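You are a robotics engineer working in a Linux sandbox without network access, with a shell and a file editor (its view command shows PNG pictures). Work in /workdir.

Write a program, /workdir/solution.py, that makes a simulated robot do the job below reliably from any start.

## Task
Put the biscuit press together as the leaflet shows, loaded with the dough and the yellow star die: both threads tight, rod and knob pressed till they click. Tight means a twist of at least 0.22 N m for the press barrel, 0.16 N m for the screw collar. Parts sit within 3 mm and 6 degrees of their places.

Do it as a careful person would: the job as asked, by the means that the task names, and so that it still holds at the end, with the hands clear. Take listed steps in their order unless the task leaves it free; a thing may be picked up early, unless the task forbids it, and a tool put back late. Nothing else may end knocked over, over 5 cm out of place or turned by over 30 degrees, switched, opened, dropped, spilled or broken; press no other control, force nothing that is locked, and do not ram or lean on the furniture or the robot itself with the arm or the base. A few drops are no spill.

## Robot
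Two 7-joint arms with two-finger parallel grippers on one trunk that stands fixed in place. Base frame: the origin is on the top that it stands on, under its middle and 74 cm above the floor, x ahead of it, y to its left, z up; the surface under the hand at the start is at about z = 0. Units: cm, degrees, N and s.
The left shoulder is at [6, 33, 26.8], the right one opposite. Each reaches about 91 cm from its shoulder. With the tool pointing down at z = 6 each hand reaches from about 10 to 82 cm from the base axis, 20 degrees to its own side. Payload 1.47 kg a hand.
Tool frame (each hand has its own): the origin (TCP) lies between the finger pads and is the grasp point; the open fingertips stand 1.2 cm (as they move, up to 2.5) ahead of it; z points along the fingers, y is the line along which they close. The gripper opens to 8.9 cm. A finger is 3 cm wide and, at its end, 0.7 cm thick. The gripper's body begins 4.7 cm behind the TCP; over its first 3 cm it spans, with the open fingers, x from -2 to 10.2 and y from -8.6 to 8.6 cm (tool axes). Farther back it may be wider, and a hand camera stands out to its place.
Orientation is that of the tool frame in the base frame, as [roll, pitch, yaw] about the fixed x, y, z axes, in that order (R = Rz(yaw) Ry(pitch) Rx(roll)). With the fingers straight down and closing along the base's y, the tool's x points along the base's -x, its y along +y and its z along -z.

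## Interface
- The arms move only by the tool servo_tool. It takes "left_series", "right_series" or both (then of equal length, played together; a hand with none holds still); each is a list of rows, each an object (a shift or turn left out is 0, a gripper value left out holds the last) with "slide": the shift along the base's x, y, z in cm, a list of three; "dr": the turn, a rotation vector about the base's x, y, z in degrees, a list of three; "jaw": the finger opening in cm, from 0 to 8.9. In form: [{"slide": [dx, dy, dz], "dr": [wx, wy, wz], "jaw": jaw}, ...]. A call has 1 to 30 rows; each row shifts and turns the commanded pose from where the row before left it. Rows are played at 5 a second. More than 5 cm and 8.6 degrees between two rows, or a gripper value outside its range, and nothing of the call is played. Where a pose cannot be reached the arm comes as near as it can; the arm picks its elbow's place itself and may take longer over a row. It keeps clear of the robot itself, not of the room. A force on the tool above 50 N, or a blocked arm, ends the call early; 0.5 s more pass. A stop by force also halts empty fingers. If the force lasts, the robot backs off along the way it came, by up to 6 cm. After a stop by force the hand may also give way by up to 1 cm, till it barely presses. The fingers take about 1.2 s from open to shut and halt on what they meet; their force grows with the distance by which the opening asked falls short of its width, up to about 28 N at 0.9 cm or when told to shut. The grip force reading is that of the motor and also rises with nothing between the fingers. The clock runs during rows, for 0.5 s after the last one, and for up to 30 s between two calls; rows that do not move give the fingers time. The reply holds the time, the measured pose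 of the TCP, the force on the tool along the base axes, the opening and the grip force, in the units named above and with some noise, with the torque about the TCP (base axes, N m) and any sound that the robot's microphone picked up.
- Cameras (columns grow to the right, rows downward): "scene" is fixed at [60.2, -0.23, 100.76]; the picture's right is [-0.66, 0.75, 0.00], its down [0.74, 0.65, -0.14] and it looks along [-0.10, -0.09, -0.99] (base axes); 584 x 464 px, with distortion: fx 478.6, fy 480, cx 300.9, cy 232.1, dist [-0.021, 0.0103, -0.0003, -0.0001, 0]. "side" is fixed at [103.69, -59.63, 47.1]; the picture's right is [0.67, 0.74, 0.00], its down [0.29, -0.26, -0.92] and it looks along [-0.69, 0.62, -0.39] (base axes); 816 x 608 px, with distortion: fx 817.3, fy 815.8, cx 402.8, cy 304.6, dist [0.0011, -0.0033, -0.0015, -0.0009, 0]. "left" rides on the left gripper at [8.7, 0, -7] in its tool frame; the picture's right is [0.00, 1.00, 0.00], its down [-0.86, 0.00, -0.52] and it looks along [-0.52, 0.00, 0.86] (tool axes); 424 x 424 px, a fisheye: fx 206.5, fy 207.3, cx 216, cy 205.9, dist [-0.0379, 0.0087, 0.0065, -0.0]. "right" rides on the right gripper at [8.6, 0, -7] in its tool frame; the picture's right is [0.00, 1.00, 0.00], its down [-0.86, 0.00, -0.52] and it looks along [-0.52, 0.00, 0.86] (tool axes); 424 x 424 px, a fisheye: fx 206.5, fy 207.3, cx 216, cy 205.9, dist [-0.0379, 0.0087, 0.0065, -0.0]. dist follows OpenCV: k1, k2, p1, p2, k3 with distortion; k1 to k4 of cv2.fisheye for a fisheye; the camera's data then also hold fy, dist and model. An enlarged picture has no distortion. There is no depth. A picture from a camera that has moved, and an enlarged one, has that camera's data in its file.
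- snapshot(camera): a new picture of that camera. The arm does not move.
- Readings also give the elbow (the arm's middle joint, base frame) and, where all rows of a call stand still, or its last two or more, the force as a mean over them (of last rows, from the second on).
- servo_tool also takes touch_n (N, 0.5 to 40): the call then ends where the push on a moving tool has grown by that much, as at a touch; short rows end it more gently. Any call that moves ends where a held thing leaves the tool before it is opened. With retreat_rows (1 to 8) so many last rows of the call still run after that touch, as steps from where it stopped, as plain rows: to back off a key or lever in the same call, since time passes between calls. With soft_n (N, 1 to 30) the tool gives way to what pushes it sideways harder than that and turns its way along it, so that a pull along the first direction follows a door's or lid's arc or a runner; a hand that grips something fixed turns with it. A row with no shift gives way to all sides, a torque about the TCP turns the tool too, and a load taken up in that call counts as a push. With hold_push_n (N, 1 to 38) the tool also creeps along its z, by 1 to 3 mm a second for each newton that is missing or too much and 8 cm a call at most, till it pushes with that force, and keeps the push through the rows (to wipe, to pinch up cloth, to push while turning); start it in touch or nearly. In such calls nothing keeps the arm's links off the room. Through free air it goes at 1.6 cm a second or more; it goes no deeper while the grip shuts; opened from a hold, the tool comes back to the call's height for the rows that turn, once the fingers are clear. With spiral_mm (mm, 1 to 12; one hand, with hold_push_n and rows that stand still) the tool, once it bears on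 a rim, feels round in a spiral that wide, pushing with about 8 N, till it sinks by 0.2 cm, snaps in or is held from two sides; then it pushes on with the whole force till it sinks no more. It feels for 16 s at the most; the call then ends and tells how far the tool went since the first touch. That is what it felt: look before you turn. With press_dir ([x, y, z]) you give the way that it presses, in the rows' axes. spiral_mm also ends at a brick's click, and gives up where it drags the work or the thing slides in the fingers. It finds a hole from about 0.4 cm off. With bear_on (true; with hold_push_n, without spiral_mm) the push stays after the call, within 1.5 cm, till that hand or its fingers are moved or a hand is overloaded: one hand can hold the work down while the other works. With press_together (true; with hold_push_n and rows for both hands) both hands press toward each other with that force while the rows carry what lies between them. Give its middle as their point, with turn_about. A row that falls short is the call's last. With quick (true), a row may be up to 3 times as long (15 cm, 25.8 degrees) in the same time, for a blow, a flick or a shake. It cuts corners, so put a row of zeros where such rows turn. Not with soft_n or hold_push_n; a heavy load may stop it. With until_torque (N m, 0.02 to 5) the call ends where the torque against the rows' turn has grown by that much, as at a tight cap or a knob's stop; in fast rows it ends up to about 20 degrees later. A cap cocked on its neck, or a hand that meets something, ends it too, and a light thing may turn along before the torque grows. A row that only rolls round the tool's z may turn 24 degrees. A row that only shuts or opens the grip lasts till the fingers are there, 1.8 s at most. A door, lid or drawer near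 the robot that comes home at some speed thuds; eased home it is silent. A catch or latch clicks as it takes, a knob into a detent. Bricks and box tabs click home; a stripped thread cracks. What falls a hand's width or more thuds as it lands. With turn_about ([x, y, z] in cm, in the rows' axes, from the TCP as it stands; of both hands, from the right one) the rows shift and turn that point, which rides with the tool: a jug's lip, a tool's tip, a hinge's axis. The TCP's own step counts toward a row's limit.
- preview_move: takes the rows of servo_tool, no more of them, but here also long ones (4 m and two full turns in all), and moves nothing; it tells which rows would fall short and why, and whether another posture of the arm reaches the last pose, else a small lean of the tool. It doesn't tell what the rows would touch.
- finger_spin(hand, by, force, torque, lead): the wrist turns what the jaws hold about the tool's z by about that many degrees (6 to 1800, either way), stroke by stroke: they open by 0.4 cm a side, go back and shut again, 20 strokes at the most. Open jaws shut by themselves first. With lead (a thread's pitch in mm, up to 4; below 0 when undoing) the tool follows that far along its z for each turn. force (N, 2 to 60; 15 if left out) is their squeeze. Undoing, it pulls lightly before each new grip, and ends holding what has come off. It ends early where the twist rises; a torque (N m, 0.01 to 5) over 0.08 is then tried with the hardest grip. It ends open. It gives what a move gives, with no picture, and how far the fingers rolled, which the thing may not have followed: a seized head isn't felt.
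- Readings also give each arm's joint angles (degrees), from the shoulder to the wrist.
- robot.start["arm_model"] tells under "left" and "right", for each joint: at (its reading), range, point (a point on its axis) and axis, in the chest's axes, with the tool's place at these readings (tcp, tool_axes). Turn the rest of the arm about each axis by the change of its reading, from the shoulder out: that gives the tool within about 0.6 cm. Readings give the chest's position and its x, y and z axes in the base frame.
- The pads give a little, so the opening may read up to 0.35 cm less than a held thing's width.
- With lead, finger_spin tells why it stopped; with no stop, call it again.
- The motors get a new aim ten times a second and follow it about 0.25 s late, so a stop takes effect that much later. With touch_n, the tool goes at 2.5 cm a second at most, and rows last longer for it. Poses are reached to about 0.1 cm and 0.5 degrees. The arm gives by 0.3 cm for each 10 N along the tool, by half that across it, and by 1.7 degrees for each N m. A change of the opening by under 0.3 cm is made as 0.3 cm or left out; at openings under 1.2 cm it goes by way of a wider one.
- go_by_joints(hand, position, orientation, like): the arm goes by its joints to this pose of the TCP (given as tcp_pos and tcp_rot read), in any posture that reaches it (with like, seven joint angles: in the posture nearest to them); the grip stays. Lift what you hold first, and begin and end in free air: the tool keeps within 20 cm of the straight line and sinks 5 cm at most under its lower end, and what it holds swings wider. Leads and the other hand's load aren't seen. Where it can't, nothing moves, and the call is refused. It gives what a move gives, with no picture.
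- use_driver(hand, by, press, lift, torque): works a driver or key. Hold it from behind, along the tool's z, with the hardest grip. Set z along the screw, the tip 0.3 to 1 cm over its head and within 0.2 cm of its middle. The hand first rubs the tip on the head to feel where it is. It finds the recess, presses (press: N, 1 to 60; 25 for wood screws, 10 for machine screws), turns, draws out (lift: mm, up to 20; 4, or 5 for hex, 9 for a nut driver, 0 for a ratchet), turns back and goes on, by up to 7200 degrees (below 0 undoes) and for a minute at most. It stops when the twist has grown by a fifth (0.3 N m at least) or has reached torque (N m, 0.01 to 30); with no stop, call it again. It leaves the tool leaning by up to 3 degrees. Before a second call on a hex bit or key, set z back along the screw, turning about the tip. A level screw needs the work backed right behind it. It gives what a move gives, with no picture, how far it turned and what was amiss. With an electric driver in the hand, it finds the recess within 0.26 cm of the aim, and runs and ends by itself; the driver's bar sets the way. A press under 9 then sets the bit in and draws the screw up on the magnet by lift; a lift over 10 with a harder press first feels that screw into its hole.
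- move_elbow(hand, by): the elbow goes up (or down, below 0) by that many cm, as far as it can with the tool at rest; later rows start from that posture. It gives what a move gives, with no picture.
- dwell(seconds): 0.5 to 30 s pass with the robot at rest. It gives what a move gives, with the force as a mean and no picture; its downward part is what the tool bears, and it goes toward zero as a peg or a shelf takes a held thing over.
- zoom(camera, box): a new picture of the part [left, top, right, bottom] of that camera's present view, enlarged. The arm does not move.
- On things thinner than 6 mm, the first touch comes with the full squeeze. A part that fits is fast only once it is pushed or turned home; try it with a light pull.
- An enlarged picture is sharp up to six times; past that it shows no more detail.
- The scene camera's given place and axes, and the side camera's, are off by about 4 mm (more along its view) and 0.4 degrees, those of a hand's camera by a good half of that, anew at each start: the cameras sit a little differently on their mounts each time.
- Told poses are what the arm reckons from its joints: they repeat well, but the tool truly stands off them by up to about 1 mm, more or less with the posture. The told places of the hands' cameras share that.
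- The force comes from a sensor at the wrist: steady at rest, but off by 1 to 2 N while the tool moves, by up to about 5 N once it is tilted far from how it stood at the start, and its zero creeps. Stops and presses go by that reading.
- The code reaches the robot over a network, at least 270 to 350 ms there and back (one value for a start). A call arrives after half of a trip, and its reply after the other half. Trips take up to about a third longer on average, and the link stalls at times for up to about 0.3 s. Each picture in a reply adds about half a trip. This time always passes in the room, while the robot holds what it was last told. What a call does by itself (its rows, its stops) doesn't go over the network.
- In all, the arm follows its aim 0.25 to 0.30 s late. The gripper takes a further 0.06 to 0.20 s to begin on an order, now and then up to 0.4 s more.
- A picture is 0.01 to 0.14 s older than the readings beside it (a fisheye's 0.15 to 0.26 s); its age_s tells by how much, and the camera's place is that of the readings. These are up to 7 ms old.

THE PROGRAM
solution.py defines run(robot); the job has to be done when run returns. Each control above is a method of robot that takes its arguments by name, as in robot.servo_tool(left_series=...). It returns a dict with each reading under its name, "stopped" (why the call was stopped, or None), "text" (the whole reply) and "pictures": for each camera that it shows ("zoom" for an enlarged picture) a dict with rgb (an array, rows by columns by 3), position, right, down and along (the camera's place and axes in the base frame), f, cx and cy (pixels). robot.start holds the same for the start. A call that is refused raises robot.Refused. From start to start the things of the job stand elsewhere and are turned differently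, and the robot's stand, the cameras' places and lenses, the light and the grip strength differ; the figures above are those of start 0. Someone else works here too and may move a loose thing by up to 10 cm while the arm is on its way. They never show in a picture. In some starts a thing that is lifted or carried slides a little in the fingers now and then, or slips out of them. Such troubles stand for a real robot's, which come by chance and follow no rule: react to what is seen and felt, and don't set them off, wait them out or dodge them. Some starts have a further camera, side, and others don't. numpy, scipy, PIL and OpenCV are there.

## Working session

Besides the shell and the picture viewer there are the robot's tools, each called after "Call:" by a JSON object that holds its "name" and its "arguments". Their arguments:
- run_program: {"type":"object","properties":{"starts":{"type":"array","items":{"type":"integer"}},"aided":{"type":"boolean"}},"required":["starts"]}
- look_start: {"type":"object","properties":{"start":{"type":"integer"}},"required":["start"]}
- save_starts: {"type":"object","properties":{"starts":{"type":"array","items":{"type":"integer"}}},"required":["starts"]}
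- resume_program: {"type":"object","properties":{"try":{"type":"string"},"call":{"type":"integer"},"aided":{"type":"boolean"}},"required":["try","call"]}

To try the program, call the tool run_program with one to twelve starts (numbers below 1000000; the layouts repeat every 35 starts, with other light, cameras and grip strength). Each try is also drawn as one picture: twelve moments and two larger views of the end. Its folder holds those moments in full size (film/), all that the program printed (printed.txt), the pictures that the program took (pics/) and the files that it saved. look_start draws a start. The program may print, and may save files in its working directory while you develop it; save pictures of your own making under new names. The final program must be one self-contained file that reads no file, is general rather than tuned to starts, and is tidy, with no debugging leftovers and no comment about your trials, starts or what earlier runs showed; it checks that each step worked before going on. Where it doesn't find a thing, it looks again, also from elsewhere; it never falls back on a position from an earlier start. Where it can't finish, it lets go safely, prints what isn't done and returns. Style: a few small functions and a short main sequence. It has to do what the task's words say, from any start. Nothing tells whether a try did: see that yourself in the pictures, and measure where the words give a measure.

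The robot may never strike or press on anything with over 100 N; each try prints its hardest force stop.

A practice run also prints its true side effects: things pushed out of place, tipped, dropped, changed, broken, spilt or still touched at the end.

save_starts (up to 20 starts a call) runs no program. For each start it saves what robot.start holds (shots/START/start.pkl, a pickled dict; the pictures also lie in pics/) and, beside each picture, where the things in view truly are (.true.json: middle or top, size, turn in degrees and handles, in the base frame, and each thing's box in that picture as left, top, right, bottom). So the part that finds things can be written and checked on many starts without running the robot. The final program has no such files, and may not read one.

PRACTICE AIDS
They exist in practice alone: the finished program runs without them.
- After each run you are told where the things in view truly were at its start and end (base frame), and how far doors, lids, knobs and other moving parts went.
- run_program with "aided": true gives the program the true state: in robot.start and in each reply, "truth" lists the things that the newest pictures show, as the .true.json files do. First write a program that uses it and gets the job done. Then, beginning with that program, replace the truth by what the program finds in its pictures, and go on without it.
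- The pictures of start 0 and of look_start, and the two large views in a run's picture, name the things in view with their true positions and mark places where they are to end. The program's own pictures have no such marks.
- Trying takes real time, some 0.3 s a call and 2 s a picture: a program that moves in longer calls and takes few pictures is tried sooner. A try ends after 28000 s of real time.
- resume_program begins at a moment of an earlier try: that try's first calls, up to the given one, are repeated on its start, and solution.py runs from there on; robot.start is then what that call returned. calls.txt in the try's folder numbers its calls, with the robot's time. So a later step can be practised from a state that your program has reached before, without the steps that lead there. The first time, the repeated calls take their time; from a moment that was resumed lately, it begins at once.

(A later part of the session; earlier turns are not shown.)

```bash
cd /workdir && cat p4_job.py
```

```text
# ---------------------------------------------------------------- finding things

SURE = {"spring": .62, "rod": .6, "dough": .65, "press": .7}    # the least match that tells a thing from others
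MIDDLE = np.array([42.0, 0, 0])
SLIDING = (2, 2, .01, .01, .01, .01)            # how loosely a thing is fitted that can only have slid on the table


def find_fixtures(rig):
    """The leaflet and the two boards; where one camera does not show them all, the next is asked."""
    leaflets, boards = [], []
    for camera in sorted(rig.cameras, key=["scene", "side", "left", "right"].index):
        view = rig.look(camera, MIDDLE, 100)
        leaflets = leaflets or [thing for thing in find_flat("leaflet", view) if thing.score > .45]
        for board in find_flat("board", view):
            if board.score > .45 and all(np.linalg.norm(board.foot - other.foot) > 15 for other in boards):
                boards.append(board)
        if leaflets and len(boards) > 1:
            return leaflets[0], boards[:2]
    raise Setback("the leaflet and the two boards were not all found")


def map_room(rig, view):
    """Notes what stays put: the leaflet on its stand, the boards with their fittings, and the wall."""
    leaflet, boards = find_fixtures(rig)
    board = max(boards, key=lambda thing: thing.foot[1]).pose
    rig.wall = max(rig.wall, view.at_height(view.table_top(), 0)[:, 1].max())
    rig.floors += [Thing(Box((-12.8, -9.8, -1), (12.8, 9.8, 1)), thing.pose) for thing in boards]
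    rig.fixtures = [leaflet, Thing(Box((-20, -21, 0), (-5, 21, 1)), leaflet.pose @ turn(-60.5 * Y)),
                    Thing(Box((-50, rig.wall, 0), (90, 99, 150)), np.eye(4)),
                    Thing(SHAPES["peg"], board @ shift([-8, -4, 1])),
                    Thing(SHAPES["socket"], board @ shift([-8, 5, 1]))]
    rig.things["rod"] = Thing(STANDING_ROD, rig.fixtures[-1].pose)


def floor_under(rig, points):
    """The height of the table or board under each point."""
    points = np.atleast_2d(points) * [1, 1, 0] + Z / 2
    return (np.min([floor.distance(points) for floor in rig.floors], axis=0) < -.3).astype(int)


def settle(rig, name, thing, eye):
    """The thing moved along the line of sight till it rests on the table or a board; a die may lie higher."""
    ends = [thing.foot, 2 * thing.middle - thing.foot]
    if name in ("spring", "rod") and abs(thing.axis[2]) < .5 and np.ptp(floor_under(rig, ends)) == 0:
        thing = thing.moved(swing(thing.axis, thing.axis * [1, 1, 0], thing.middle))
    flat_die = "die" in name and angle(thing.axis, Z) < 6
    if flat_die:
        thing = thing.moved(swing(thing.axis, Z, thing.middle))
    points, sight = outline(thing, .3), thing.middle - eye
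    lowest = points[:, 2].min()
    level = floor_under(rig, points[points[:, 2] < lowest + .3].mean(0))[0]
    if flat_die and lowest > 1.5:
        tops = [outline(other)[:, 2].max() for other in rig.loose([name])
                if np.linalg.norm((other.middle - thing.middle)[:2]) < other.shape.radius]
        level = max([2 * level, *(top for top in tops if abs(top - lowest) < 1.2)])
    return thing.moved(shift(sight / sight[2] * (level - lowest)))


def mark(thing):
    return to_world(thing.pose, thing.shape.mark)


def find(rig, name, shape, camera, view):
    """Looks closely at the thing's last place and at each patch of its colour; gives the thing or None."""
    places, found = [mark(rig.things[name])] if name in rig.things else [], []
    patches = blobs(view, shape, 6, rig.loose([name]) + view.screens + [rig.body(hand) for hand in SIDE])
    poses = [pose for tilt in RESTS.get(name, (0,))[:2] for pose in rest_poses(name, shape, tilt)]
    rough = sorted((search(poses, view, point, 2.5) for point in patches), key=score, reverse=True)
    for point in places + [mark(thing) for thing in rough[:3] if thing.score > .35]:
        close = rig.look(camera, point, 2 * shape.reach + 2, [name])
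        found.append(settle(rig, name, recognise(name, shape, [close], point), close.eye))
        if found[-1].score > SURE.get(name, .76) + .05:
            break
    return max((thing for thing in found if thing.score > SURE.get(name, .76)), key=score, default=None)


def find_from_elsewhere(rig, name, shape):
    """Goes over the table with the hands' cameras."""
    for hand in SIDE:
        for x, y in ((42, 34), (56, 34), (56, 12), (42, 12)):
            point = np.array([x, SIDE[hand] * y, 0])
            rig.travel(hand, frame([x, np.clip(point[1], -50, rig.wall - 15), 32], -Z, X))
            thing = find(rig, name, shape, hand, rig.look(hand, point, 17, [name]))
            if thing:
                return thing
        rig.park(hand)
    raise Setback(f"the {name} was not found")


def true_up(rig):
    """Learns how far the scene camera is off, from where the hands' cameras see the press."""
    press = rig.things["press"]
    seen = [fit(press, [rig.look(hand, outline(press), 4, ["press"])], SLIDING, 2.5) for hand in SIDE]
    offsets = [thing.foot - press.foot for thing in seen if thing.score > .6]
    rig.drift = np.mean(offsets or [np.zeros(3)], axis=0)
    rig.things = {name: thing.moved(shift(rig.drift)) for name, thing in rig.things.items()}
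    rig.floors = [thing.moved(shift(rig.drift)) for thing in rig.floors]
    rig.fixtures = [thing.moved(shift(rig.drift)) for thing in rig.fixtures]


def survey(rig, *needed):
    """Brings the map of the table up to date, and makes sure of the things that are needed next."""
    for hand in SIDE:
        rig.park(hand)
    first = not rig.fixtures
    view = rig.look("scene", MIDDLE, 100, list(rig.things))
    if first:
        map_room(rig, view)
        view.screens = view.screens + rig.fixtures[:1]
    taken = [*rig.built, *(name for name, _ in rig.held.values())]
    shapes = {name: SHAPES[name] for name in [*PARTS, "blue die", "pink die"] if name not in taken}
    for name, shape in {"press": stack(rig.built), **shapes}.items():
        known = rig.things.get(name)
        if name in needed or known is None or view.match(known, .8).score < .55:
            thing = find(rig, name, shape, "scene", view)
            if thing or name in needed:
                rig.things[name] = thing or find_from_elsewhere(rig, name, shape)
    if first:
        dies = [thing for name, thing in rig.things.items() if "die" in name]
        rig.fixtures += [Thing(SHAPES["peg"], shift(die.foot * [1, 1, 0])) for die in dies]
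        true_up(rig)


# ---------------------------------------------------------------- taking a part

# width, tip: what the fingers close on at the part's top, and how high on it their tips then stand.
# girth, low: the same for the middle of a grip that leaves the top free for the other hand.
# meets, drop, seat: the height of its foot as it first meets the press, as it is let go, and as it then sits.
# shows: the least match that it gives when it is in the press.
Part = namedtuple("Part", "width tip girth low meets drop seat shows")
PARTS = {
    "die": Part(5.0, -.2, 5.0, .35, 3.4, 3.4, 1.4, .4),
    "barrel": Part(5.0, 8.5, 5.0, 4.0, 3.4, 2.85, 2.85, .55),
    "dough": Part(4.1, 4.6, 4.1, 1.5, 12.6, 8.0, 2.1, .3),
    "piston": Part(2.0, 2.4, 4.3, .6, 12.6, 10.2, 8.3, .45),
    "rod": Part(1.0, 3.9, 1.0, 1.5, 12.2, 10.35, 10.35, .3),
    "collar": Part(5.8, .8, 5.8, .9, 19.45, 13.5, 11.95, .55),
    "spring": Part(1.9, 3.5, 1.9, 1.2, 20.85, 13.7, 13.7, .5),
    "knob": Part(4.0, 1.4, 4.0, 2.1, 20.85, 19.6, 19.6, .55),
}
EITHER_WAY_UP, CLICKS = ("die", "dough", "spring"), ("rod", "knob")
SLACK = 2.6                                     # how much wider than a part the fingers come at it
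# overlap: how far the part reaches in between the fingers; opening: how wide they are on the way in.
Grip = namedtuple("Grip", "cost thing pose width overlap opening")


def grip_pose(thing, height, azimuth, lean, depth, width):
    """The tool with its tips that far past a point on the axis; it leans to its camera's side."""
    return (frame(thing.foot, thing.axis, Z + .01 * X) @ turn(azimuth * Z) @ shift(height * Z) @ turn(lean * Y)
            @ frame((fingertip(width) - depth) * Z, -Z, X))


def backed(pose, by):
    return pose @ shift(-by * Z)


def top_grips(name, thing, leans=(0,), rises=(0,)):
    part = PARTS[name]
    return [Grip(abs(lean) / 10 + 6 * rise, thing, grip_pose(thing, part.tip + rise, azimuth, lean, 0, part.width),
                 part.width, SHAPES[name].height - part.tip, part.width + SLACK)
            for azimuth, lean, rise in product(range(0, 360, 15), leans, rises)]


def side_grips(name, thing):
    """Grips from above across a lying or upturned part, best those that leave its top free."""
    part, shape, grips = PARTS[name], SHAPES[name], []
    heights = [part.low, *np.arange(2, shape.height - 1.7, 2.2)]
    for azimuth, lean, sign in product(range(0, 360, 15), (70, 90, 110, 130, 155, 180), (1, -1)):
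        pose = grip_pose(thing, 0, azimuth, sign * lean, 0, part.girth)
        for height, depth, corner in product(heights, (1.1, .7, .4), (0, .8)) if pose[2, 2] < -.7 else ():
            cost = 5 - depth + corner + .8 * abs(height - part.low) + lean / 100 + (lean < 90)
            if corner == 0 or abs(pose[2, 0]) > .25:
                placed = shift(height * thing.axis) @ pose @ shift([corner * np.sign(pose[2, 0]), 0, depth])
                grips.append(Grip(cost, thing, placed, part.girth, depth + shape.radius, part.girth + SLACK))
    return grips


def room(rig, grip, things):
    """How much room the gripper has as it comes in open and then shuts."""
    wide = gripper_points(min(grip.opening, WIDE))
    points = to_world(grip.pose, np.vstack([gripper_points(grip.width), wide, wide[::3] - 3 * Z, wide[::3] - 7 * Z]))
    over = clearance(points, rig.floors)
    return min(clearance(points, things), max(6 * over, over), 1.5)


def effort(rig, hand, pose):
    """How awkward the pose is for that hand; after setbacks, chance has a greater say."""
    turning, across = turn_between(rig.pose(hand), pose), backed(pose, 25)[1, 3] - 25 * SIDE[hand]
    return np.linalg.norm(turning) / 150 + abs(across) / 60 + CHANCE.uniform(0, .05 + .5 * rig.setbacks)


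def easiest(rig, hands, grips, without, stand_off):
    """The best of the grips that a hand can reach, with that hand and its joints at the stand-off.

    A cramped grip is the last resort: for a look from afar, and more and more after setbacks.
    """
    things, least, best = rig.fixtures + rig.loose(without), np.inf, None
    need = .1 - .1 * rig.setbacks - (stand_off > 3)
    options = [(grip.cost + effort(rig, hand, grip.pose), hand, grip) for grip in grips for hand in hands]
    for cost, hand, grip in sorted(options, key=lambda option: option[0]):
        gap = room(rig, grip, things) if cost + .6 < least else need
        cost += 1 / (gap + .1) if gap > .1 else 25 * (1 - gap)
        if gap > need and cost < least:
            way = [backed(grip.pose, grip.overlap + stand_off), grip.pose]
            joints = rig.posture(hand, way, rig.around(hand, without))
            if joints is not None:
                least, best = cost, (hand, grip, joints)
    if best is None:
        raise Setback("there is no room for a grip")
    return best


def grips_on_table(name, thing):
    ways = [thing] + [end_for_end(thing)] * (name in EITHER_WAY_UP)
    choice = {"rises": (0, .33)} if name == "die" else {"leans": (0, 20, -20)}
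    return [grip._replace(cost=grip.cost + angle(grip.pose[:3, 2], -Z) / 60 + narrower, opening=grip.opening - narrower)
            for way in ways for grip in top_grips(name, way, **choice) + side_grips(name, way)
            for narrower in (0, 1.4) if grip.pose[2, 2] < -.7]


def in_jaws(rig, hand, thing):
    """The thing in the tool's frame, as the shut fingers centre it."""
    thing = thing.moved(np.linalg.inv(rig.pose(hand)))
    return thing.moved(shift(-thing.middle[1] * Y) @ swing(thing.axis, thing.axis * [1, 0, 1], thing.middle))


def refit(thing, views):
    """A held part as the views show it: near where it should be, unless it has clearly slid."""
    if thing.shape is SHAPES["rod"]:            # too faint to be told from its background when searched for widely
        return fit(thing, views, (.2, .2, .01, .01, .01, .01), .3)
    return max(fit(thing, views, (.5, .5, 1, 5, 5, 5), .4), fit(thing, views, (1, 1, 1, 9, 9, 9), 1.5),
               key=lambda found: found.score - .12 * np.linalg.norm(found.middle - thing.middle))


def close_on(rig, hand, name, grip):
    rig.feel(hand, grip.pose, .4, touch_n=6)
    if np.linalg.norm((grip.pose - rig.pose(hand))[:3, 3]) > .4:
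        raise Setback(f"the fingers were stopped short of the {name}")
    for jaw in (grip.width + .4, grip.width - .6) if name == "dough" else (0,):
        rig.set_jaw(hand, jaw)
    rig.call("dwell", seconds=1)
    if not grip.width - .8 < rig.jaw(hand) < grip.width + .4:
        raise Setback(f"the fingers missed the {name}")
    rig.held[hand] = name, in_jaws(rig, hand, Thing(SHAPES[name], grip.thing.pose))


def pick_up(rig, name):
    """Takes a part from the table, looking at it twice on the way in."""
    hands, views = list(SIDE), []
    for stand_off in (13, 4, 3):
        hand, grip, joints = easiest(rig, hands, grips_on_table(name, rig.things[name]), [name], stand_off)
        hands = [hand]
        if abs(rig.jaw(hand) - min(grip.opening, WIDE)) > .4:
            rig.set_jaw(hand, grip.opening)
        rig.travel(hand, backed(grip.pose, grip.overlap + stand_off), joints)
        if len(views) < 2:
            views.append(rig.look(hand, outline(grip.thing), 2.5, [name]))
            thing = recognise(name, SHAPES[name], views, mark(grip.thing))
            if thing.score < SURE.get(name, .76) - .12:
                raise Setback(f"the {name} is no longer where it was")
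            rig.things[name] = settle(rig, name, thing, views[-1].eye)
    close_on(rig, hand, name, grip)
    del rig.things[name]
    rig.slide(hand, 9 * Z, 1.0)


def put_down(rig, hand):
    """Sets what the hand holds on a free, even stretch of the table or a board."""
    (name, load), things, places = rig.held[hand], rig.fixtures + rig.loose(()), []
    for azimuth in range(0, 360, 45):
        pose = frame(0 * Z, -Z, heading(azimuth))
        axis = load.moved(pose).axis
        pose = swing(axis, axis * (Z if abs(axis[2]) > .85 else 1 - Z), 0 * Z) @ pose
        points = outline(load.moved(pose))
        lowest = min(points[:, 2].min(), to_world(pose, gripper_points(rig.jaw(hand)))[:, 2].min() - .2)
        for spot in product(range(38, 59, 4), range(-32, 33, 4), [-lowest]):
            floor = floor_under(rig, points * [1.3, 1.3, 1] + spot)
            gap, place = clearance(points + spot, things, 4), shift(spot + floor[0] * Z) @ pose
            if np.ptp(floor) == 0 and gap > -3:
                places.append(Grip(-gap, load.moved(place), place, rig.jaw(hand), 3, rig.jaw(hand) + 2.4))
    _, place, joints = easiest(rig, [hand], places, (), 3)
< truncated lines 284-394 >
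... (press.shape.height + 2) * Z - thing.foot) @ lean @ pose


def line_up(rig, hand, name):
    """Holds the part over the press, and moves it till the two are seen in line."""
    watcher, press = OTHER[hand], rig.things["press"]
    azimuth = watch(rig, watcher, to_world(press.pose, press.shape.height * Z))
    for swivel in (-55, -70, -40, 55, -125):
        pose = over_press(rig, hand, azimuth + swivel * SIDE[watcher])
        way = [pose, shift(Z * (PARTS[name].drop - press.shape.height - 2)) @ pose]
        joints = rig.posture(hand, way, rig.around(hand))
        if joints is not None:
            break
    rig.travel(hand, pose, joints)
    for look in range(6):
        press, thing = sight(rig, hand, name, look > 0)
        mouth = to_world(press.pose, PARTS[name].meets * Z)
        sag = Z * (mouth[2] - PARTS[name].meets)
        rig.things["press"] = Thing(press.shape, shift(mouth * [1, 1, 0]))
        rig.held[hand] = name, thing.moved(np.linalg.inv(rig.pose(hand)) @ shift(-sag))
        if look and max(np.linalg.norm((mouth - thing.foot)[:2]) / .2, angle(thing.axis, Z) / 3) < .75 + look / 4:
            return
        rig.move(hand, over_press(rig, hand), 1.0)
    raise Setback(f"the {name} did not come into line")


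def lower(rig, hand, name):
    """Feels the part down into its place; where it catches on a rim, tries beside, most along the fingers' width."""
    part, above, height = PARTS[name], over_press(rig, hand), rig.things["press"].shape.height + 2
    spacing, count = (.16, 70) if name == "rod" else (.075, 16)
    spots = [spacing * np.sqrt(k) * heading(137.5 * k + 50 * rig.setbacks) for k in range(count)]
    for spot in (spot for spot in spots if abs(spot @ above[:3, 1]) < .33):
        rig.move(hand, shift(spot + Z * (part.meets + .6 - height)) @ above, .5, touch_n=5)
        rig.feel(hand, shift(spot + Z * (part.drop - .3 - height)) @ above, .12, touch_n=4)
        foot = rig.load(hand).foot[2]
        if foot < max((part.meets + part.drop) / 2, part.drop + .5):
            return
        rig.slide(hand, Z * max(part.meets + .6 - foot, .5))
    raise Setback(f"the {name} caught on the way in")


def clicked(rig, name):
    return name not in CLICKS or "snap" in rig.sounds


def press_down(rig, hand, name):
    """Presses the part till it clicks: the rod briskly, since a lasting load dents the dough, the knob by degrees."""
    start = rig.pose(hand)
    for k in range(2 if name == "rod" else 25):
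        sunk = start[2, 3] - rig.pose(hand)[2, 3]
        if clicked(rig, name) or rig.read(hand, "ft_force")[2] > 40 or sunk > 2:
            return
        jab = 1.9 + .3 * k + .05 * rig.setbacks
        depths = (0, 0, jab, jab, .6) if name == "rod" else (sunk + .25,)
        rig.follow(hand, [shift(-depth * Z) @ start for depth in depths])


def build(rig, name, height):
    """Notes that the part now sits at that height in the press, or with None that it is not there."""
    rig.built = {part: z for part, z in {**rig.built, name: height}.items() if z is not None}
    rig.things["press"] = Thing(stack(rig.built), rig.things["press"].pose)


def put_in(rig, hand, name):
    """Lowers the part into the press and lets go, once it is seen that the press is still under it."""
    rig.sounds = ""
    try:
        line_up(rig, hand, name)
        lower(rig, hand, name)
    except Setback:
        if hand not in rig.held and np.linalg.norm((rig.pose(hand)[:3, 3] - rig.things["press"].foot)[:2]) < 2.5:
            build(rig, name, PARTS[name].seat)  # it fell over the press, so that is where to look first
        raise
    press = rig.things["press"]
    seen = fit(press, [rig.look(OTHER[hand], outline(press), 2, ["press"])], (1, 1, 1, .5, .5, .5), 1)
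    if seen.score < .45:
        raise Setback("the press is no longer under the part")
    press_down(rig, hand, name)
    if name == "rod" and not clicked(rig, name):
        rig.slide(hand, 6 * Z, 1.0)
        raise Setback("the rod did not click")
    rig.slide(hand, Z * (.05 + .06 * max(rig.read(hand, "ft_force")[2], 0)))
    rig.let_go(hand)
    build(rig, name, PARTS[name].seat)
    rig.slide(hand, Z * (rig.things["press"].shape.height + 5.5 - rig.pose(hand)[2, 3]))


def poke(rig, hand, name):
    """Pushes on the part with the shut fingertips, till it clicks if it should; tells whether it is down."""
    top = rig.things["press"].foot + Z * (rig.built[name] + SHAPES[name].height + fingertip(0))
    above = frame(top * [1, 1, 0] + Z * (rig.things["press"].shape.height + 6), -Z, X)
    rig.set_jaw(hand, 0)
    rig.travel(hand, above)
    rig.feel(hand, frame(top - .3 * Z, -Z, X), .15, touch_n=5)
    down = rig.pose(hand)[2, 3] < top[2] + .35
    press_down(rig, hand, name)
    rig.move(hand, above, 1.0)
    return down


def seen_in_place(rig, hand, name):
    """The part as that hand's camera sees it, in the frame of the rest of the press."""
    press, height = rig.things["press"], rig.built[name]
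    watch(rig, hand, press.foot + press.shape.height * Z, (70, 60) if name == "dough" else (30, 42))
    view = rig.look(hand, outline(press), 3, ["press"])
    rest = Thing(stack({part: z for part, z in rig.built.items() if part != name}), press.pose)
    cover = [Thing(SHAPES[name], press.pose @ shift(height * Z))] * (name not in ("die", "dough", "piston"))
    screens, view.screens = view.screens, view.screens + cover
    rest = fit(rest, [view], (1, 1, .3, .5, .5, .5), 1.5)
    if rest.score < .5:
        raise Setback("the press is no longer where it was")
    solid = (rest.shape.colours != "glass") | (name == "dough")
    view.screens = screens + [Thing(Round(rest.shape.stretches[solid], rest.shape.colours[solid]), rest.pose)]
    thing = fit(Thing(SHAPES[name], rest.pose @ shift(height * Z)), [view], (.1, .1, 1, 4, 4, 4), .8)
    return thing.moved(np.linalg.inv(rest.pose))


def check(rig, name):
    """Makes sure that the part sits as it should, looking from both sides and pushing it home if need be."""
    hand, seen = min(SIDE, key=lambda hand: -rig.pose(hand)[2, 2]), False
    for _ in range(3):
        rig.park(OTHER[hand])
        thing = seen_in_place(rig, hand, name)
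        if thing.score > PARTS[name].shows:
            seen = True
            sits = abs(thing.foot[2] - rig.built[name]) < (1 if name == "dough" else .45) and angle(thing.axis, Z) < 6
            if name not in (*THREADS, "dough") and not (sits and clicked(rig, name)):
                sits = poke(rig, OTHER[hand], name)
            if sits and clicked(rig, name):
                return
        hand = OTHER[hand]
    if not (clicked(rig, name) if name == "rod" else seen):
        build(rig, name, None)
    raise Setback(f"the {name} is not seen in its place")


# ---------------------------------------------------------------- screwing

# home: the part's height when tight; torque: what it is tightened to, in N m.
# held: height, lean, depth and width of the grip that holds the press; turned: of the grip on the part.
Thread = namedtuple("Thread", "home torque held turned")
THREADS = {"barrel": Thread(2.1, .4, (3.2, -65, .75, 5.8), (8.0, 45, .9, 5.0)),
           "collar": Thread(11.2, .3, (5.8, -70, .9, 5.0), (.9, 35, 1.0, 5.8))}
PITCH = .3


def turning_pose(rig, name, azimuth):
    height, *rest = THREADS[name].turned
    return grip_pose(rig.things["press"], rig.built[name] + height, azimuth, *rest)


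def steady(rig, name):
    """Takes hold of the press from the side; tells with which hand."""
    hands, (height, lean, depth, width) = list(SIDE), THREADS[name].held
    things, azimuths = rig.fixtures + rig.loose(["press"]), np.arange(0, 360, 10)
    gaps = [clearance(to_world(turning_pose(rig, name, a), gripper_points(WIDE)), things) for a in azimuths]
    blocked = np.less(gaps, 1)
    costs = [2 * abs(heading(a)[0]) + blocked @ np.cos(np.radians(azimuths - a)).clip(0) ** 3 for a in azimuths]
    for stand_off in (8, 2.5):
        press = rig.things["press"]
        grips = [Grip(cost, press, grip_pose(press, height, azimuth, lean, depth, width), width, 4, WIDE)
                 for cost, azimuth in zip(costs, azimuths)]
        hand, grip, joints = easiest(rig, hands, grips, ["press"], stand_off)
        hands = [hand]
        rig.set_jaw(hand, WIDE)
        rig.travel(hand, backed(grip.pose, grip.overlap + stand_off), joints)
        view = rig.look(hand, outline(press), 2.5, ["press"])
        press = fit(press, [view], SLIDING, 2.0)
        if press.score < .55:
            raise Setback("the press is no longer where it was")
        rig.things["press"] = press
    pose = shift(press.foot - grip.thing.foot) @ grip.pose
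    rig.move(hand, backed(pose, 5))
    rig.move(hand, pose, .4, touch_n=6)
    rig.set_jaw(hand, 0)
    if abs(rig.jaw(hand) - width) > .4:
        raise Setback("the fingers missed the press")
    sideways = rig.pose(hand)[:3, 1]
    rig.things["press"] = press.moved(shift(sideways * (sideways @ (rig.pose(hand)[:3, 3] - press.foot)) * [1, 1, 0]))
    return hand


def free_swing(rig, hand, name, middle):
    """The azimuths between which the hand can swing round the part, and joints to come in at the middle."""
    things, pose = rig.around(hand, ["press"]), turning_pose(rig, name, middle)
    start, ends = rig.posture(hand, [backed(pose, 11), pose], things), [middle, middle]
    for k, step in enumerate((10, -10) if start is not None and rig.gap(hand, start, things) > 2.5 else ()):
        joints = start
        for azimuth in middle + step * np.arange(7):
            joints = rig.arms[hand].inverse(turning_pose(rig, name, azimuth), joints)
            if (joints is None or not Arm.at_ease(joints) or abs(joints[6]) > 125
                    or rig.arm_gap(hand, joints, things) < 2 or rig.gap(hand, joints, things) < .8):
                break
            ends[k] = azimuth
    return ends[0], middle, ends[1], start


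def short_of(rig, hand, name, azimuth):
    """How many degrees the hand has still to turn clockwise to reach that azimuth."""
    return turn_between(turning_pose(rig, name, azimuth), rig.pose(hand))[2]


def swing_round(rig, hand, name, end, step, **options):
    """Swings the hand round the press, by that many degrees a row."""
    way = short_of(rig, hand, name, end)
    azimuths = np.linspace(end + way, end, 2 + int(abs(way) / step))[1:]
    rig.follow(hand, [turning_pose(rig, name, azimuth) for azimuth in azimuths], **options)


def twist(rig, holder, rest):
    """The clockwise torque about the press's axis that the holding hand bears, beyond its rest."""
    force, torque = rig.wrench(holder) - rest
    return -torque[2] - np.cross(rig.pose(holder)[:3, 3] - rig.things["press"].foot, force)[2] / 100


def snug(rig, hand, name, last, rest):
    """Turns on degree by degree while the thread resists; tells whether it came tight."""
    for step in range(int(min(short_of(rig, hand, name, last), 30))):
        rig.move(hand, turn(-Z, rig.things["press"].foot) @ rig.pose(hand))
        torque = twist(rig, OTHER[hand], rest)
        if torque > THREADS[name].torque or step > 2 and torque < .08:
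            return torque > THREADS[name].torque
    return False


def stroke(rig, hand, name, last, gently):
    """Grips the part, turns it on till the swing ends or it is tight, and lets go; tells if it is tight."""
    thread, rest = THREADS[name], rig.wrench(OTHER[hand])
    rig.set_jaw(hand, 0)
    if abs(rig.jaw(hand) - thread.turned[-1]) > .4:
        raise Setback(f"the fingers missed the {name}")
    tight = gently and snug(rig, hand, name, last, rest)
    for _ in range(8):
        way = short_of(rig, hand, name, last)
        if tight or way < 3:
            break
        swing_round(rig, hand, name, last, 2.5, until_torque=.22)
        rig.built[name] = max(thread.home, rig.built[name] - PITCH * (way - short_of(rig, hand, name, last)) / 360)
        tight = snug(rig, hand, name, last, rest)
    rig.set_jaw(hand, thread.turned[-1] + 1.6)
    return tight


def tighten(rig, name):
    """One hand holds the press while the other screws the part down, till it is tight twice running."""
    holder = steady(rig, name)
    hand, (x, y, _), tight = OTHER[holder], rig.pose(holder)[:3, 2], 0
    rig.set_jaw(hand, THREADS[name].turned[-1] + 1.6)
    opposite = np.degrees(np.arctan2(y, x))
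    swings = [free_swing(rig, hand, name, opposite + off) for off in sorted(range(-80, 81, 20), key=abs)]
    first, middle, last, joints = max(swings, key=lambda swing: swing[0] - swing[2])
    if first - last < 30:
        raise Setback(f"there is no room to turn the {name}")
    rig.travel(hand, backed(turning_pose(rig, name, middle), 11), joints)
    rig.move(hand, turning_pose(rig, name, middle), .5, touch_n=6)
    for _ in range(int(2000 / (first - last))):
        swing_round(rig, hand, name, (first + last) / 2 if tight else first, 6)
        tight = tight + 1 if stroke(rig, hand, name, last, tight > 0) else 0
        if tight == 2:
            break
    swing_round(rig, hand, name, middle, 6)
    rig.back_off(hand, 11)
    rig.set_jaw(holder, WIDE)
    rig.back_off(holder, 9)
    if tight < 2:
        raise Setback(f"the {name} did not come tight")
    build(rig, name, THREADS[name].home)


# ---------------------------------------------------------------- the job

ATTEMPTS = 9


def recover(rig, keep):
    """Draws both hands back from the work; a part in the fingers is kept or put down."""
    rig.call("dwell", seconds=1)
    for hand in SIDE:
        if hand not in rig.held:
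            rig.set_jaw(hand, rig.jaw(hand) + 2)
    for hand in sorted(SIDE, key=lambda hand: -rig.pose(hand)[2, 3]):
        if rig.gap(hand, rig.read(hand, "joint angles"), rig.around(hand)) < 2.5 and rig.pose(hand)[2, 3] < 30:
            rig.feel(hand, backed(rig.pose(hand), 10), 1.0, touch_n=15)
    for hand in list(rig.held) * (not keep):
        rig.park(OTHER[hand])
        put_down(rig, hand)


def do_step(rig, name):
    survey(rig, "press", name)
    if name not in rig.built:
        put_in(rig, fetch(rig, name), name)
    check(rig, name)
    if name in THREADS:
        survey(rig, "press")
        tighten(rig, name)
        check(rig, name)


def went_well(action, *arguments):
    try:
        action(*arguments)
    except (Setback, ValueError, cv2.error) as setback:
        print(f"Setback: {setback}.")
        return False
    return True


def persist(rig, name):
    """Tries a step till it is done; tells whether it is."""
    for rig.setbacks in range(ATTEMPTS):
        if went_well(do_step, rig, name):
            return True
        any(went_well(recover, rig, rig.setbacks % 3 < 2) for _ in range(2))
    return False


def run(robot):
    rig, left = Rig(robot), list(PARTS)
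    while left and persist(rig, left[0]):
        left.pop(0)
    for hand in list(rig.held):
        went_well(put_down, rig, hand)
    for hand in SIDE:
        went_well(rig.park, hand)
    print(f"Not done: {', '.join(left)}." if left else "The press is together.")
```

```bash
cd /workdir && sed -n 280,398p p4_job.py
```

```text
            gap, place = clearance(points + spot, things, 4), shift(spot + floor[0] * Z) @ pose
            if np.ptp(floor) == 0 and gap > -3:
                places.append(Grip(-gap, load.moved(place), place, rig.jaw(hand), 3, rig.jaw(hand) + 2.4))
    _, place, joints = easiest(rig, [hand], places, (), 3)
    rig.travel(hand, backed(place.pose, 6), joints)
    rig.feel(hand, shift(-.1 * Z) @ place.pose, .2, touch_n=3)
    rig.let_go(hand)
    rig.things[name] = place.thing
    rig.back_off(hand, 10)


def takers_grips(rig, giver, name):
    """The three best grips on the top of a held part that keep clear of the holding fingers."""
    given, grips = rig.pose(giver), []
    for grip in top_grips(name, rig.load(giver)):
        gap = clearance(to_world(grip.pose, gripper_points(grip.width)), gripper(given, rig.jaw(giver)))
        cost = -20 * min(gap, .2) - abs(grip.pose[:3, 1] @ given[:3, 1]) - .1 * grip.pose[:3, 0] @ given[:3, 2]
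        grips += [grip._replace(cost=cost)] * bool(gap > -.2)
    return sorted(grips, key=lambda grip: grip.cost)[:3]


def meeting(rig, giver, name):
    """Where the giver can hold its part out: the other hand's grip, the motion there and joints for both."""
    taker, given = OTHER[giver], rig.pose(giver)
    things = rig.floors + rig.fixtures + rig.loose(())
    for grip, z, roll, x, yaw in product(takers_grips(rig, giver, name), (24, 30, 36), (0, 30, -30, 90, -90, 180),
                                         (48, 55), (0, 20, -20)):
        towards, away = -given[:3, 2], -grip.pose[:3, 2]
        now = frame(grip.thing.middle, towards - away, towards + away + .01 * given[:3, 0])
        motion = frame([x, 0, z], heading(90 * SIDE[giver] + yaw), Z) @ turn(roll * Z) @ np.linalg.inv(now)
        poses = {giver: [motion @ given, backed(motion @ given, 9)],
                 taker: [backed(motion @ grip.pose, grip.overlap + 10), motion @ grip.pose]}
        if all(clearance(to_world(pose, gripper_points(WIDE)), things) > 3 for way in poses.values() for pose in way):
            joints = {hand: rig.posture(hand, way, things) for hand, way in poses.items()}
            if all(found is not None for found in joints.values()):
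                return grip, motion, joints
    put_down(rig, giver)
    raise Setback(f"the {name} had to be set down for a better grip")


def hand_over(rig, giver, name):
    """Passes a part that lay on its side or on its head to the other hand, which takes it by the top."""
    taker, (grip, motion, joints) = OTHER[giver], meeting(rig, giver, name)
    rig.travel(giver, motion @ rig.pose(giver), joints[giver])
    rig.set_jaw(taker, grip.opening)
    rig.travel(taker, backed(motion @ grip.pose, grip.overlap + 10), joints[taker])
    views = []
    for stand_off in (3.5, 2.5):
        thing = rig.load(giver)
        views.append(rig.look(taker, outline(thing), 2))
        thing = refit(thing, views)
        if thing.score < SURE.get(name, .76) - .3:
            raise Setback(f"the {name} is not seen in the fingers")
        rig.held[giver] = name, in_jaws(rig, giver, thing)
        thing = rig.load(giver)
        pose = frame(thing.foot + thing.axis * (PARTS[name].tip + fingertip(grip.width)), -thing.axis,
                     (motion @ grip.pose)[:3, 0])
        rig.move(taker, backed(pose, grip.overlap + stand_off))
    close_on(rig, taker, name, grip._replace(thing=thing, pose=pose))
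    rig.let_go(giver)
    rig.back_off(giver, 9)
    rig.park(giver)


def fetch(rig, name):
    """Gets the part into a hand, held by its top; tells which hand that is."""
    if not rig.held:
        pick_up(rig, name)
    (hand, (_, thing)), = rig.held.items()
    if angle(thing.axis, -Z) < 40:
        return hand
    hand_over(rig, hand, name)
    return OTHER[hand]


# ---------------------------------------------------------------- putting a part in

def watch(rig, hand, point, rises=(30, 42)):
    """Brings a hand's camera to where it sees the point from the side; tells from which azimuth."""
    things = rig.around(hand)
    for distance, rise, azimuth in product((32, 27), rises, np.array([90, 70, 110, 50]) * SIDE[hand]):
        pose = frame(0 * Z, -heading(azimuth, 68 - rise), heading(azimuth))
        pose = shift(point + distance * heading(azimuth, 90 - rise) - (pose @ rig.mounts[hand])[:3, 3]) @ pose
        joints = rig.posture(hand, [pose], things)
        if joints is not None and rig.gap(hand, joints, things) > 3:
            rig.set_jaw(hand, WIDE)
            rig.travel(hand, pose, joints)
            return azimuth
    raise Setback("there is no place from which to watch the press")


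def sight(rig, hand, name, near):
    """The press and the part held over it, as the cameras see them."""
    press, thing = rig.things["press"], rig.load(hand)
    points = np.vstack([outline(press), outline(thing)])
    points = points[abs(points[:, 2] - press.shape.height + 1) < (9 if near else 30)]
    if name == "rod":                           # it shows only against the piston, so heights are taken as known
        views, loose = [rig.look(hand, points, 1.5, ["press"])], SLIDING
    else:                                       # the working hand's view is trusted only sideways
        views = [rig.look(hand, points, 1.5, ["press"], (.03, 1)), rig.look(OTHER[hand], points, 2, ["press"])]
        loose = (2, 2, 1, .5, .5, .5)
    press, thing = fit(press, views, loose, .6 if near else 2), refit(thing, views)
    if press.score < .5 or thing.score < SURE.get(name, .76) - .33:
        raise Setback(f"the {name} is not seen over the press")
    return press, thing


def over_press(rig, hand, azimuth=None):
    """The tool's pose that holds its part upright, a little over the press."""
    press, thing, pose = rig.things["press"], rig.load(hand), rig.pose(hand)
    if azimuth is not None:
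        upright = frame(0 * Z, -Z, heading(azimuth)) @ np.linalg.inv(pose)
        thing, pose = thing.moved(upright), upright @ pose
    lean = swing(thing.axis, Z, thing.foot) if angle(thing.axis, Z) > 2 else np.eye(4)
    return shift(press.foot + (press.shape.height + 2) * Z - thing.foot) @ lean @ pose


def line_up(rig, hand, name):
    """Holds the part over the press, and moves it till the two are seen in line."""
```

```bash
cd /workdir && cat dbg.py && cat mk.sh mkres.sh sm.sh lg.sh ed.py && cat exp3.py && cat rf.py
```

```text
# ================= development aids (not part of the final program)
import time as _time, traceback as _tb, pickle as _pk
np.set_printoptions(precision=2, suppress=True, linewidth=220)
_LOG = open("log.txt", "w"); _N = [0, 0]; _TRUTH = {}; _RIG = []
_NAME = {"press foot ring": "ring", "star die": "die", "press barrel": "barrel", "chilled dough log": "dough", "piston": "piston",
         "plunger rod": "rod", "screw collar": "collar", "long spring": "spring", "palm knob": "knob"}
def log(*a):
    print(f"[{_N[0]}]", *a, file=_LOG, flush=True)
def _shape_name(sh):
    if sh is STANDING_ROD or sh is LYING_ROD: return "rod"
    return next((n for n, s in SHAPES.items() if s is sh), "press")
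_call = Rig.call
def call(self, control, **k):
    _N[0] += 1
    if not _RIG: _RIG.append(self)
    try: r = _call(self, control, **k)
    except Setback as e:
        log("REFUSED", control, e, {a: np.round(b, 1) for a, b in k.items() if a in ("position", "like")}); raise
    for t in r.get("truth", []):
        if t["name"] in _NAME: _TRUTH[_NAME[t["name"]]] = t
    if control in ("servo_tool", "go_by_joints"):
        h = k.get("hand") or ("left" if "left_series" in k else "right")
        rows = k.get(h + "_series", [])
        what = f"jaw {rows[0]['jaw']:.1f}" if rows and "jaw" in rows[0] else f"{len(rows)} rows" if rows else "joints"
        log(f"t{r['time']:.0f}", h[0].upper(), what, self.read(h, "tcp_pos"), "F", self.read(h, "ft_force"), "Mz", r[h + "_moment"][2], "op", r[h + "_opening"], r[h + "_grip_force"],
            "q", np.round(self.read(h, "joint angles")).astype(int), "HEARD " + str(r["heard"]) if r.get("heard") else "", "STOP " + r["stopped"][:110] if r["stopped"] else "",
            "|".join(l[:120] for l in r["text"].split("\n") if not l.startswith(("left_", "right_", "chest", "time:", "stopped in", "heard")) and "joints allow" not in l))
    return r
Rig.call = call
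_look = Rig.look
def look(self, camera, *a, **k):
    v = _look(self, camera, *a, **k); v.tag = f"{_N[0]:03d}_{camera}"; v.drawn = []
    return v
Rig.look = look
def _draw(v, t):
    v.drawn.append(t)
    im = v.rgb.clip(0, 255).astype(np.uint8)[:, :, ::-1].copy()
    for t, c in zip(v.drawn[-2:], [(0, 255, 0), (255, 255, 0)]):
        for u in v.edges(t, t.shape.reach / 12)[1]: cv2.circle(im, (int(u[0] * 16), int(u[1] * 16)), 10, c, -1, cv2.LINE_AA, 4)
    cv2.imwrite(f"o{v.tag}.jpg", im)
def _tell(kind, t, views):
    n = _shape_name(t.shape); tr = _TRUTH.get("ring" if n == "press" else n); d = ""
    if tr: d = f"err {(to_world(t.pose, 1.7 * Z) if n == 'press' else t.middle) - tr['centre']} true tilt {tr.get('tilt', 0)}"
    log("  ", kind, n, f"sc {t.score:.2f} foot", t.foot, f"tilt {angle(t.axis, Z):.1f}", d, [v.tag for v in views])
    for v in views: _draw(v, t)
_fit, _rec, _depth = fit, recognise, [0]
_vinit = View.__init__
def _init(self, picture, tint, point, *a, **k):
    _vinit(self, picture, tint, point, *a, **k); self.made = (picture, tint, point)
View.__init__ = _init
def _plain(t):
    s = t.shape
    return ("box", s.low, s.high, t.pose) if isinstance(s, Box) else (_shape_name(s) if s is not STANDING_ROD else "press", s.stretches, s.colours, t.pose)
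_SAVED = set()
def _dump(thing, views, a, t):
    for v in views:
        if v.tag not in _SAVED:
            _SAVED.add(v.tag); p, tint, point = v.made
            _pk.dump(({**p, "rgb": cv2.imencode(".jpg", p["rgb"], [1, 97])[1]}, tint, point, v.slack), open(f"v{v.tag}.pkl", "wb"))
    with open("fits.pkl", "ab") as f:
        _pk.dump(dict(n=_N[0], thing=_plain(thing), out=_plain(t), score=t.score, args=a, truth=dict(_TRUTH), views=[(v.tag, [_plain(x) for x in v.screens]) for v in views]), f)
def fit(thing, views, *a, **k):
    t = _fit(thing, views, *a, **k)
    if not _depth[0] and isinstance(t.shape, Round): _dump(thing, views, a, t)
    if not _depth[0] and isinstance(t.shape, Round): _tell("fit", t, views)
    return t
def recognise(name, shape, views, *a, **k):
    _depth[0] += 1
    try: t = _rec(name, shape, views, *a, **k)
    finally: _depth[0] -= 1
    _tell("rec", t, views)
    return t
def _wrap(n, show=False):
    f = globals()[n]
    def g(*a, **k):
        log(">", n, [x for x in a if isinstance(x, str)]) if not show else None
        t0 = _time.process_time()
        try: r = f(*a, **k)
        except Exception as e:
            if not getattr(e, "told", 0): log("SETBACK in", n, e if isinstance(e, Setback) else "Error " + _tb.format_exc()); e.told = 1
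            raise
        if show: log("  ", n, "->", show(r), f"{_time.process_time() - t0:.1f}s")
        return r
    globals()[n] = g
for _n in ("do_step", "survey", "pick_up", "hand_over", "line_up", "put_in", "tighten", "steady", "recover", "put_down", "check", "find_from_elsewhere", "lower", "poke", "press_down"): _wrap(_n)
_wrap("seen_in_place", lambda r: f"sc {r.score:.2f} foot {r.foot} tilt {angle(r.axis, Z):.1f}")
_wrap("twist", lambda r: f"{r:.3f}")
_wrap("free_swing", lambda r: np.round(r[:3]))
_wrap("easiest", lambda r: (r[0], "z", r[1].pose[:3, 2], "x", r[1].pose[:3, 0], np.round(r[2])))
_run = run
def run(robot):
    for t in robot.start.get("truth", []):
        if t["name"] in _NAME: _TRUTH[_NAME[t["name"]]] = t
    try: _run(robot)
    except Exception:
        log(_tb.format_exc()); print(_tb.format_exc()[-600:])
    log("cpu", _time.process_time())
#!/bin/sh
# mk.sh [dev]: builds solution.py
cat p1_geo.py p2_see.py p3_arm.py p4_job.py > solution.py
[ "$1" = dev ] && cat dbg.py >> solution.py
python3 -m py_compile solution.py
#!/bin/sh
# mkres.sh START 'stmts run with rig before the job' : dev build that can be resumed mid-way
sh mk.sh dev
python3 - "$1" "$2" <<'P'
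import sys,pickle
st=pickle.load(open(f'shots/{sys.argv[1]}/start.pkl','rb'))
open('solution.py','a').write(f'''
from numpy import array
_AM={st["arm_model"]!r}
_rinit=Rig.__init__
def _ri(rig,robot):
    class P:
        Refused=robot.Refused
        def __getattr__(s,k): return getattr(robot,k)
    p=P(); pics={{c:robot.snapshot(camera=c)["pictures"][c] for c in ("scene","left","right")}}
    p.start={{**robot.dwell(seconds=.5),"pictures":pics,"arm_model":_AM}}
    _rinit(rig,p)
    {sys.argv[2] or "pass"}
Rig.__init__=_ri
''')
P
#!/bin/sh
# sm.sh RUNPREFIX: one summary block per start
for d in runs/$1_*; do echo "== $d $(tail -1 $d/log.txt)"; grep "SETBACK\|seen_in\|> poke\|> put_down\|> find_from\|Error\|HEARD" $d/log.txt | grep -v "HEARD snap" | sed 's/ q \[[^]]*\]//; s/  */ /g; s/ seen_in_place -> sc//; s/foot \[ *[-0-9.]* *[-0-9.]* */z/; s/ *\] tilt /,/; s/ [0-9.]*s$//; s/.* HEARD/HEARD/; s/0\././' | cut -c1-110 | tr '\n' ';'; echo; done
#!/bin/sh
# lg.sh RUN FROM TO [width]: compact log between call numbers
awk -v a=$2 -v b=$3 '{n=substr($1,2)+0} n>=a && n<=b' runs/$1/log.txt | sed 's/ q \[[^]]*\]//; s/  */ /g; s/\[ /[/g; s/stopped in row//; s/the force on the tool changed.*/TOUCH/; s/the torque grew.*/TORQUE/; s/true tilt/tt/; s/(right hand)://; s/(left hand)://' | grep -v "easiest\|free_swing" | cut -c1-${4:-150}
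def sub(f,a,b):
    s=open(f).read(); assert s.count(a)==1,(f,a[:60],s.count(a)); open(f,'w').write(s.replace(a,b))
def redef(f,name,new):
    """replaces a top-level function"""
    import re
    s=open(f).read(); m=re.search(r'^def %s\(.*?(?=^\S|\Z)'%name,s[:],re.S|re.M) 
    i=s.index('def %s('%name) if s.startswith('def %s('%name) else s.index('\ndef %s('%name)+1
    m=re.search(r'\n\n\n(?=\S)|\Z',s[i:]); open(f,'w').write(s[:i]+new.strip('\n')+('\n' if i+m.start()==len(s) else '')+s[i+m.start():])
import numpy as np
def run(robot):
    def T():
        return {t['name']: t for t in robot.zoom(camera='right', box=[60, 100, 370, 410]).get('truth', [])}
    def go(d, n, **k):
        return robot.servo_tool(right_series=[{'slide': list(np.array(d, float) / n)}] * n, **k)
    r = robot.dwell(seconds=.5); p = np.array(r['right_tcp_pos'])
    r = go([45.1, -1.7, p[2]] - p, 12); r = go([0, 0, 7.5 - r['right_tcp_pos'][2]], 5)
    for _ in range(2):
        t = T(); d = np.array(t['press foot ring']['centre']) - t['star die']['centre']
        r = go([d[0] + OFF[0], d[1] + OFF[1], 0], 1)
    r = go([0, 0, 5.4 - r['right_tcp_pos'][2]], 16, touch_n=4)
    r = go([0, 0, .1], 1)
    t = T(); print('before', r['right_tcp_pos'], t['star die']['centre'], t['press foot ring']['centre'])
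    robot.servo_tool(right_series=[{'jaw': 7.3}, {}, {}, {}]); go([0, 0, 4], 3)
    t = T(); print('after', t['star die']['centre'], t['star die'].get('tilt'), t['press foot ring']['centre'])
# offline refits: exec(open('rf.py').read()); for r in fits('018_start0','spring'): r['thing'], r['views'], r['args'], r['truth']
exec(open('vt.py').read())
import pickle
def _thing(p):
    if p[0]=='box': return Thing(Box(p[1],p[2]),p[3])
    return Thing(SHAPES[p[0]] if p[0]!='press' else Round(p[1],p[2]),p[3])
def load_view(run,tag,screens=()):
    p,tint,point,slack=pickle.load(open(f'runs/{run}/v{tag}.pkl','rb'))
    v=View({**p,'rgb':cv2.imdecode(p['rgb'],1)},tint,point,list(screens),slack); v.tag=tag; return v
def fits(run,name=None,only=None):
    with open(f'runs/{run}/fits.pkl','rb') as f:
        while True:
            try: r=pickle.load(f)
            except EOFError: return
            if (name and r['thing'][0]!=name) or (only and r['n'] not in only): continue
            r['thing'],r['out']=_thing(r['thing']),_thing(r['out'])
            r['views']=[load_view(run,tag,map(_thing,sc)) for tag,sc in r['views']]
            yield r
def zoom_of(run,n,point,screens=()):
    """the View of zoom call n, from pics/"""
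    import glob
    zs=sorted(glob.glob(f'runs/{run}/pics/*_zoom.png'),key=lambda f:int(f.split('/')[-1].split('_')[0]))
    calls=[int(l.split()[0]) for l in open(f'runs/{run}/calls.txt') if 'zoom' in l]
    cam=glob.glob(f'runs/{run}/o{n:03d}_*.jpg')[0].split('_')[-1][:-4]
    tint=pickle.load(open(sorted(glob.glob(f'runs/{run}/v*_{cam}.pkl') or glob.glob(f'runs/{run}/v*.pkl'))[0],'rb'))[1]
    if cam=='scene': tint=table_tint(load(zs[0])['rgb'])
    return View(load(dict(zip(calls,zs))[n]),tint,np.array(point,float),list(screens))
```

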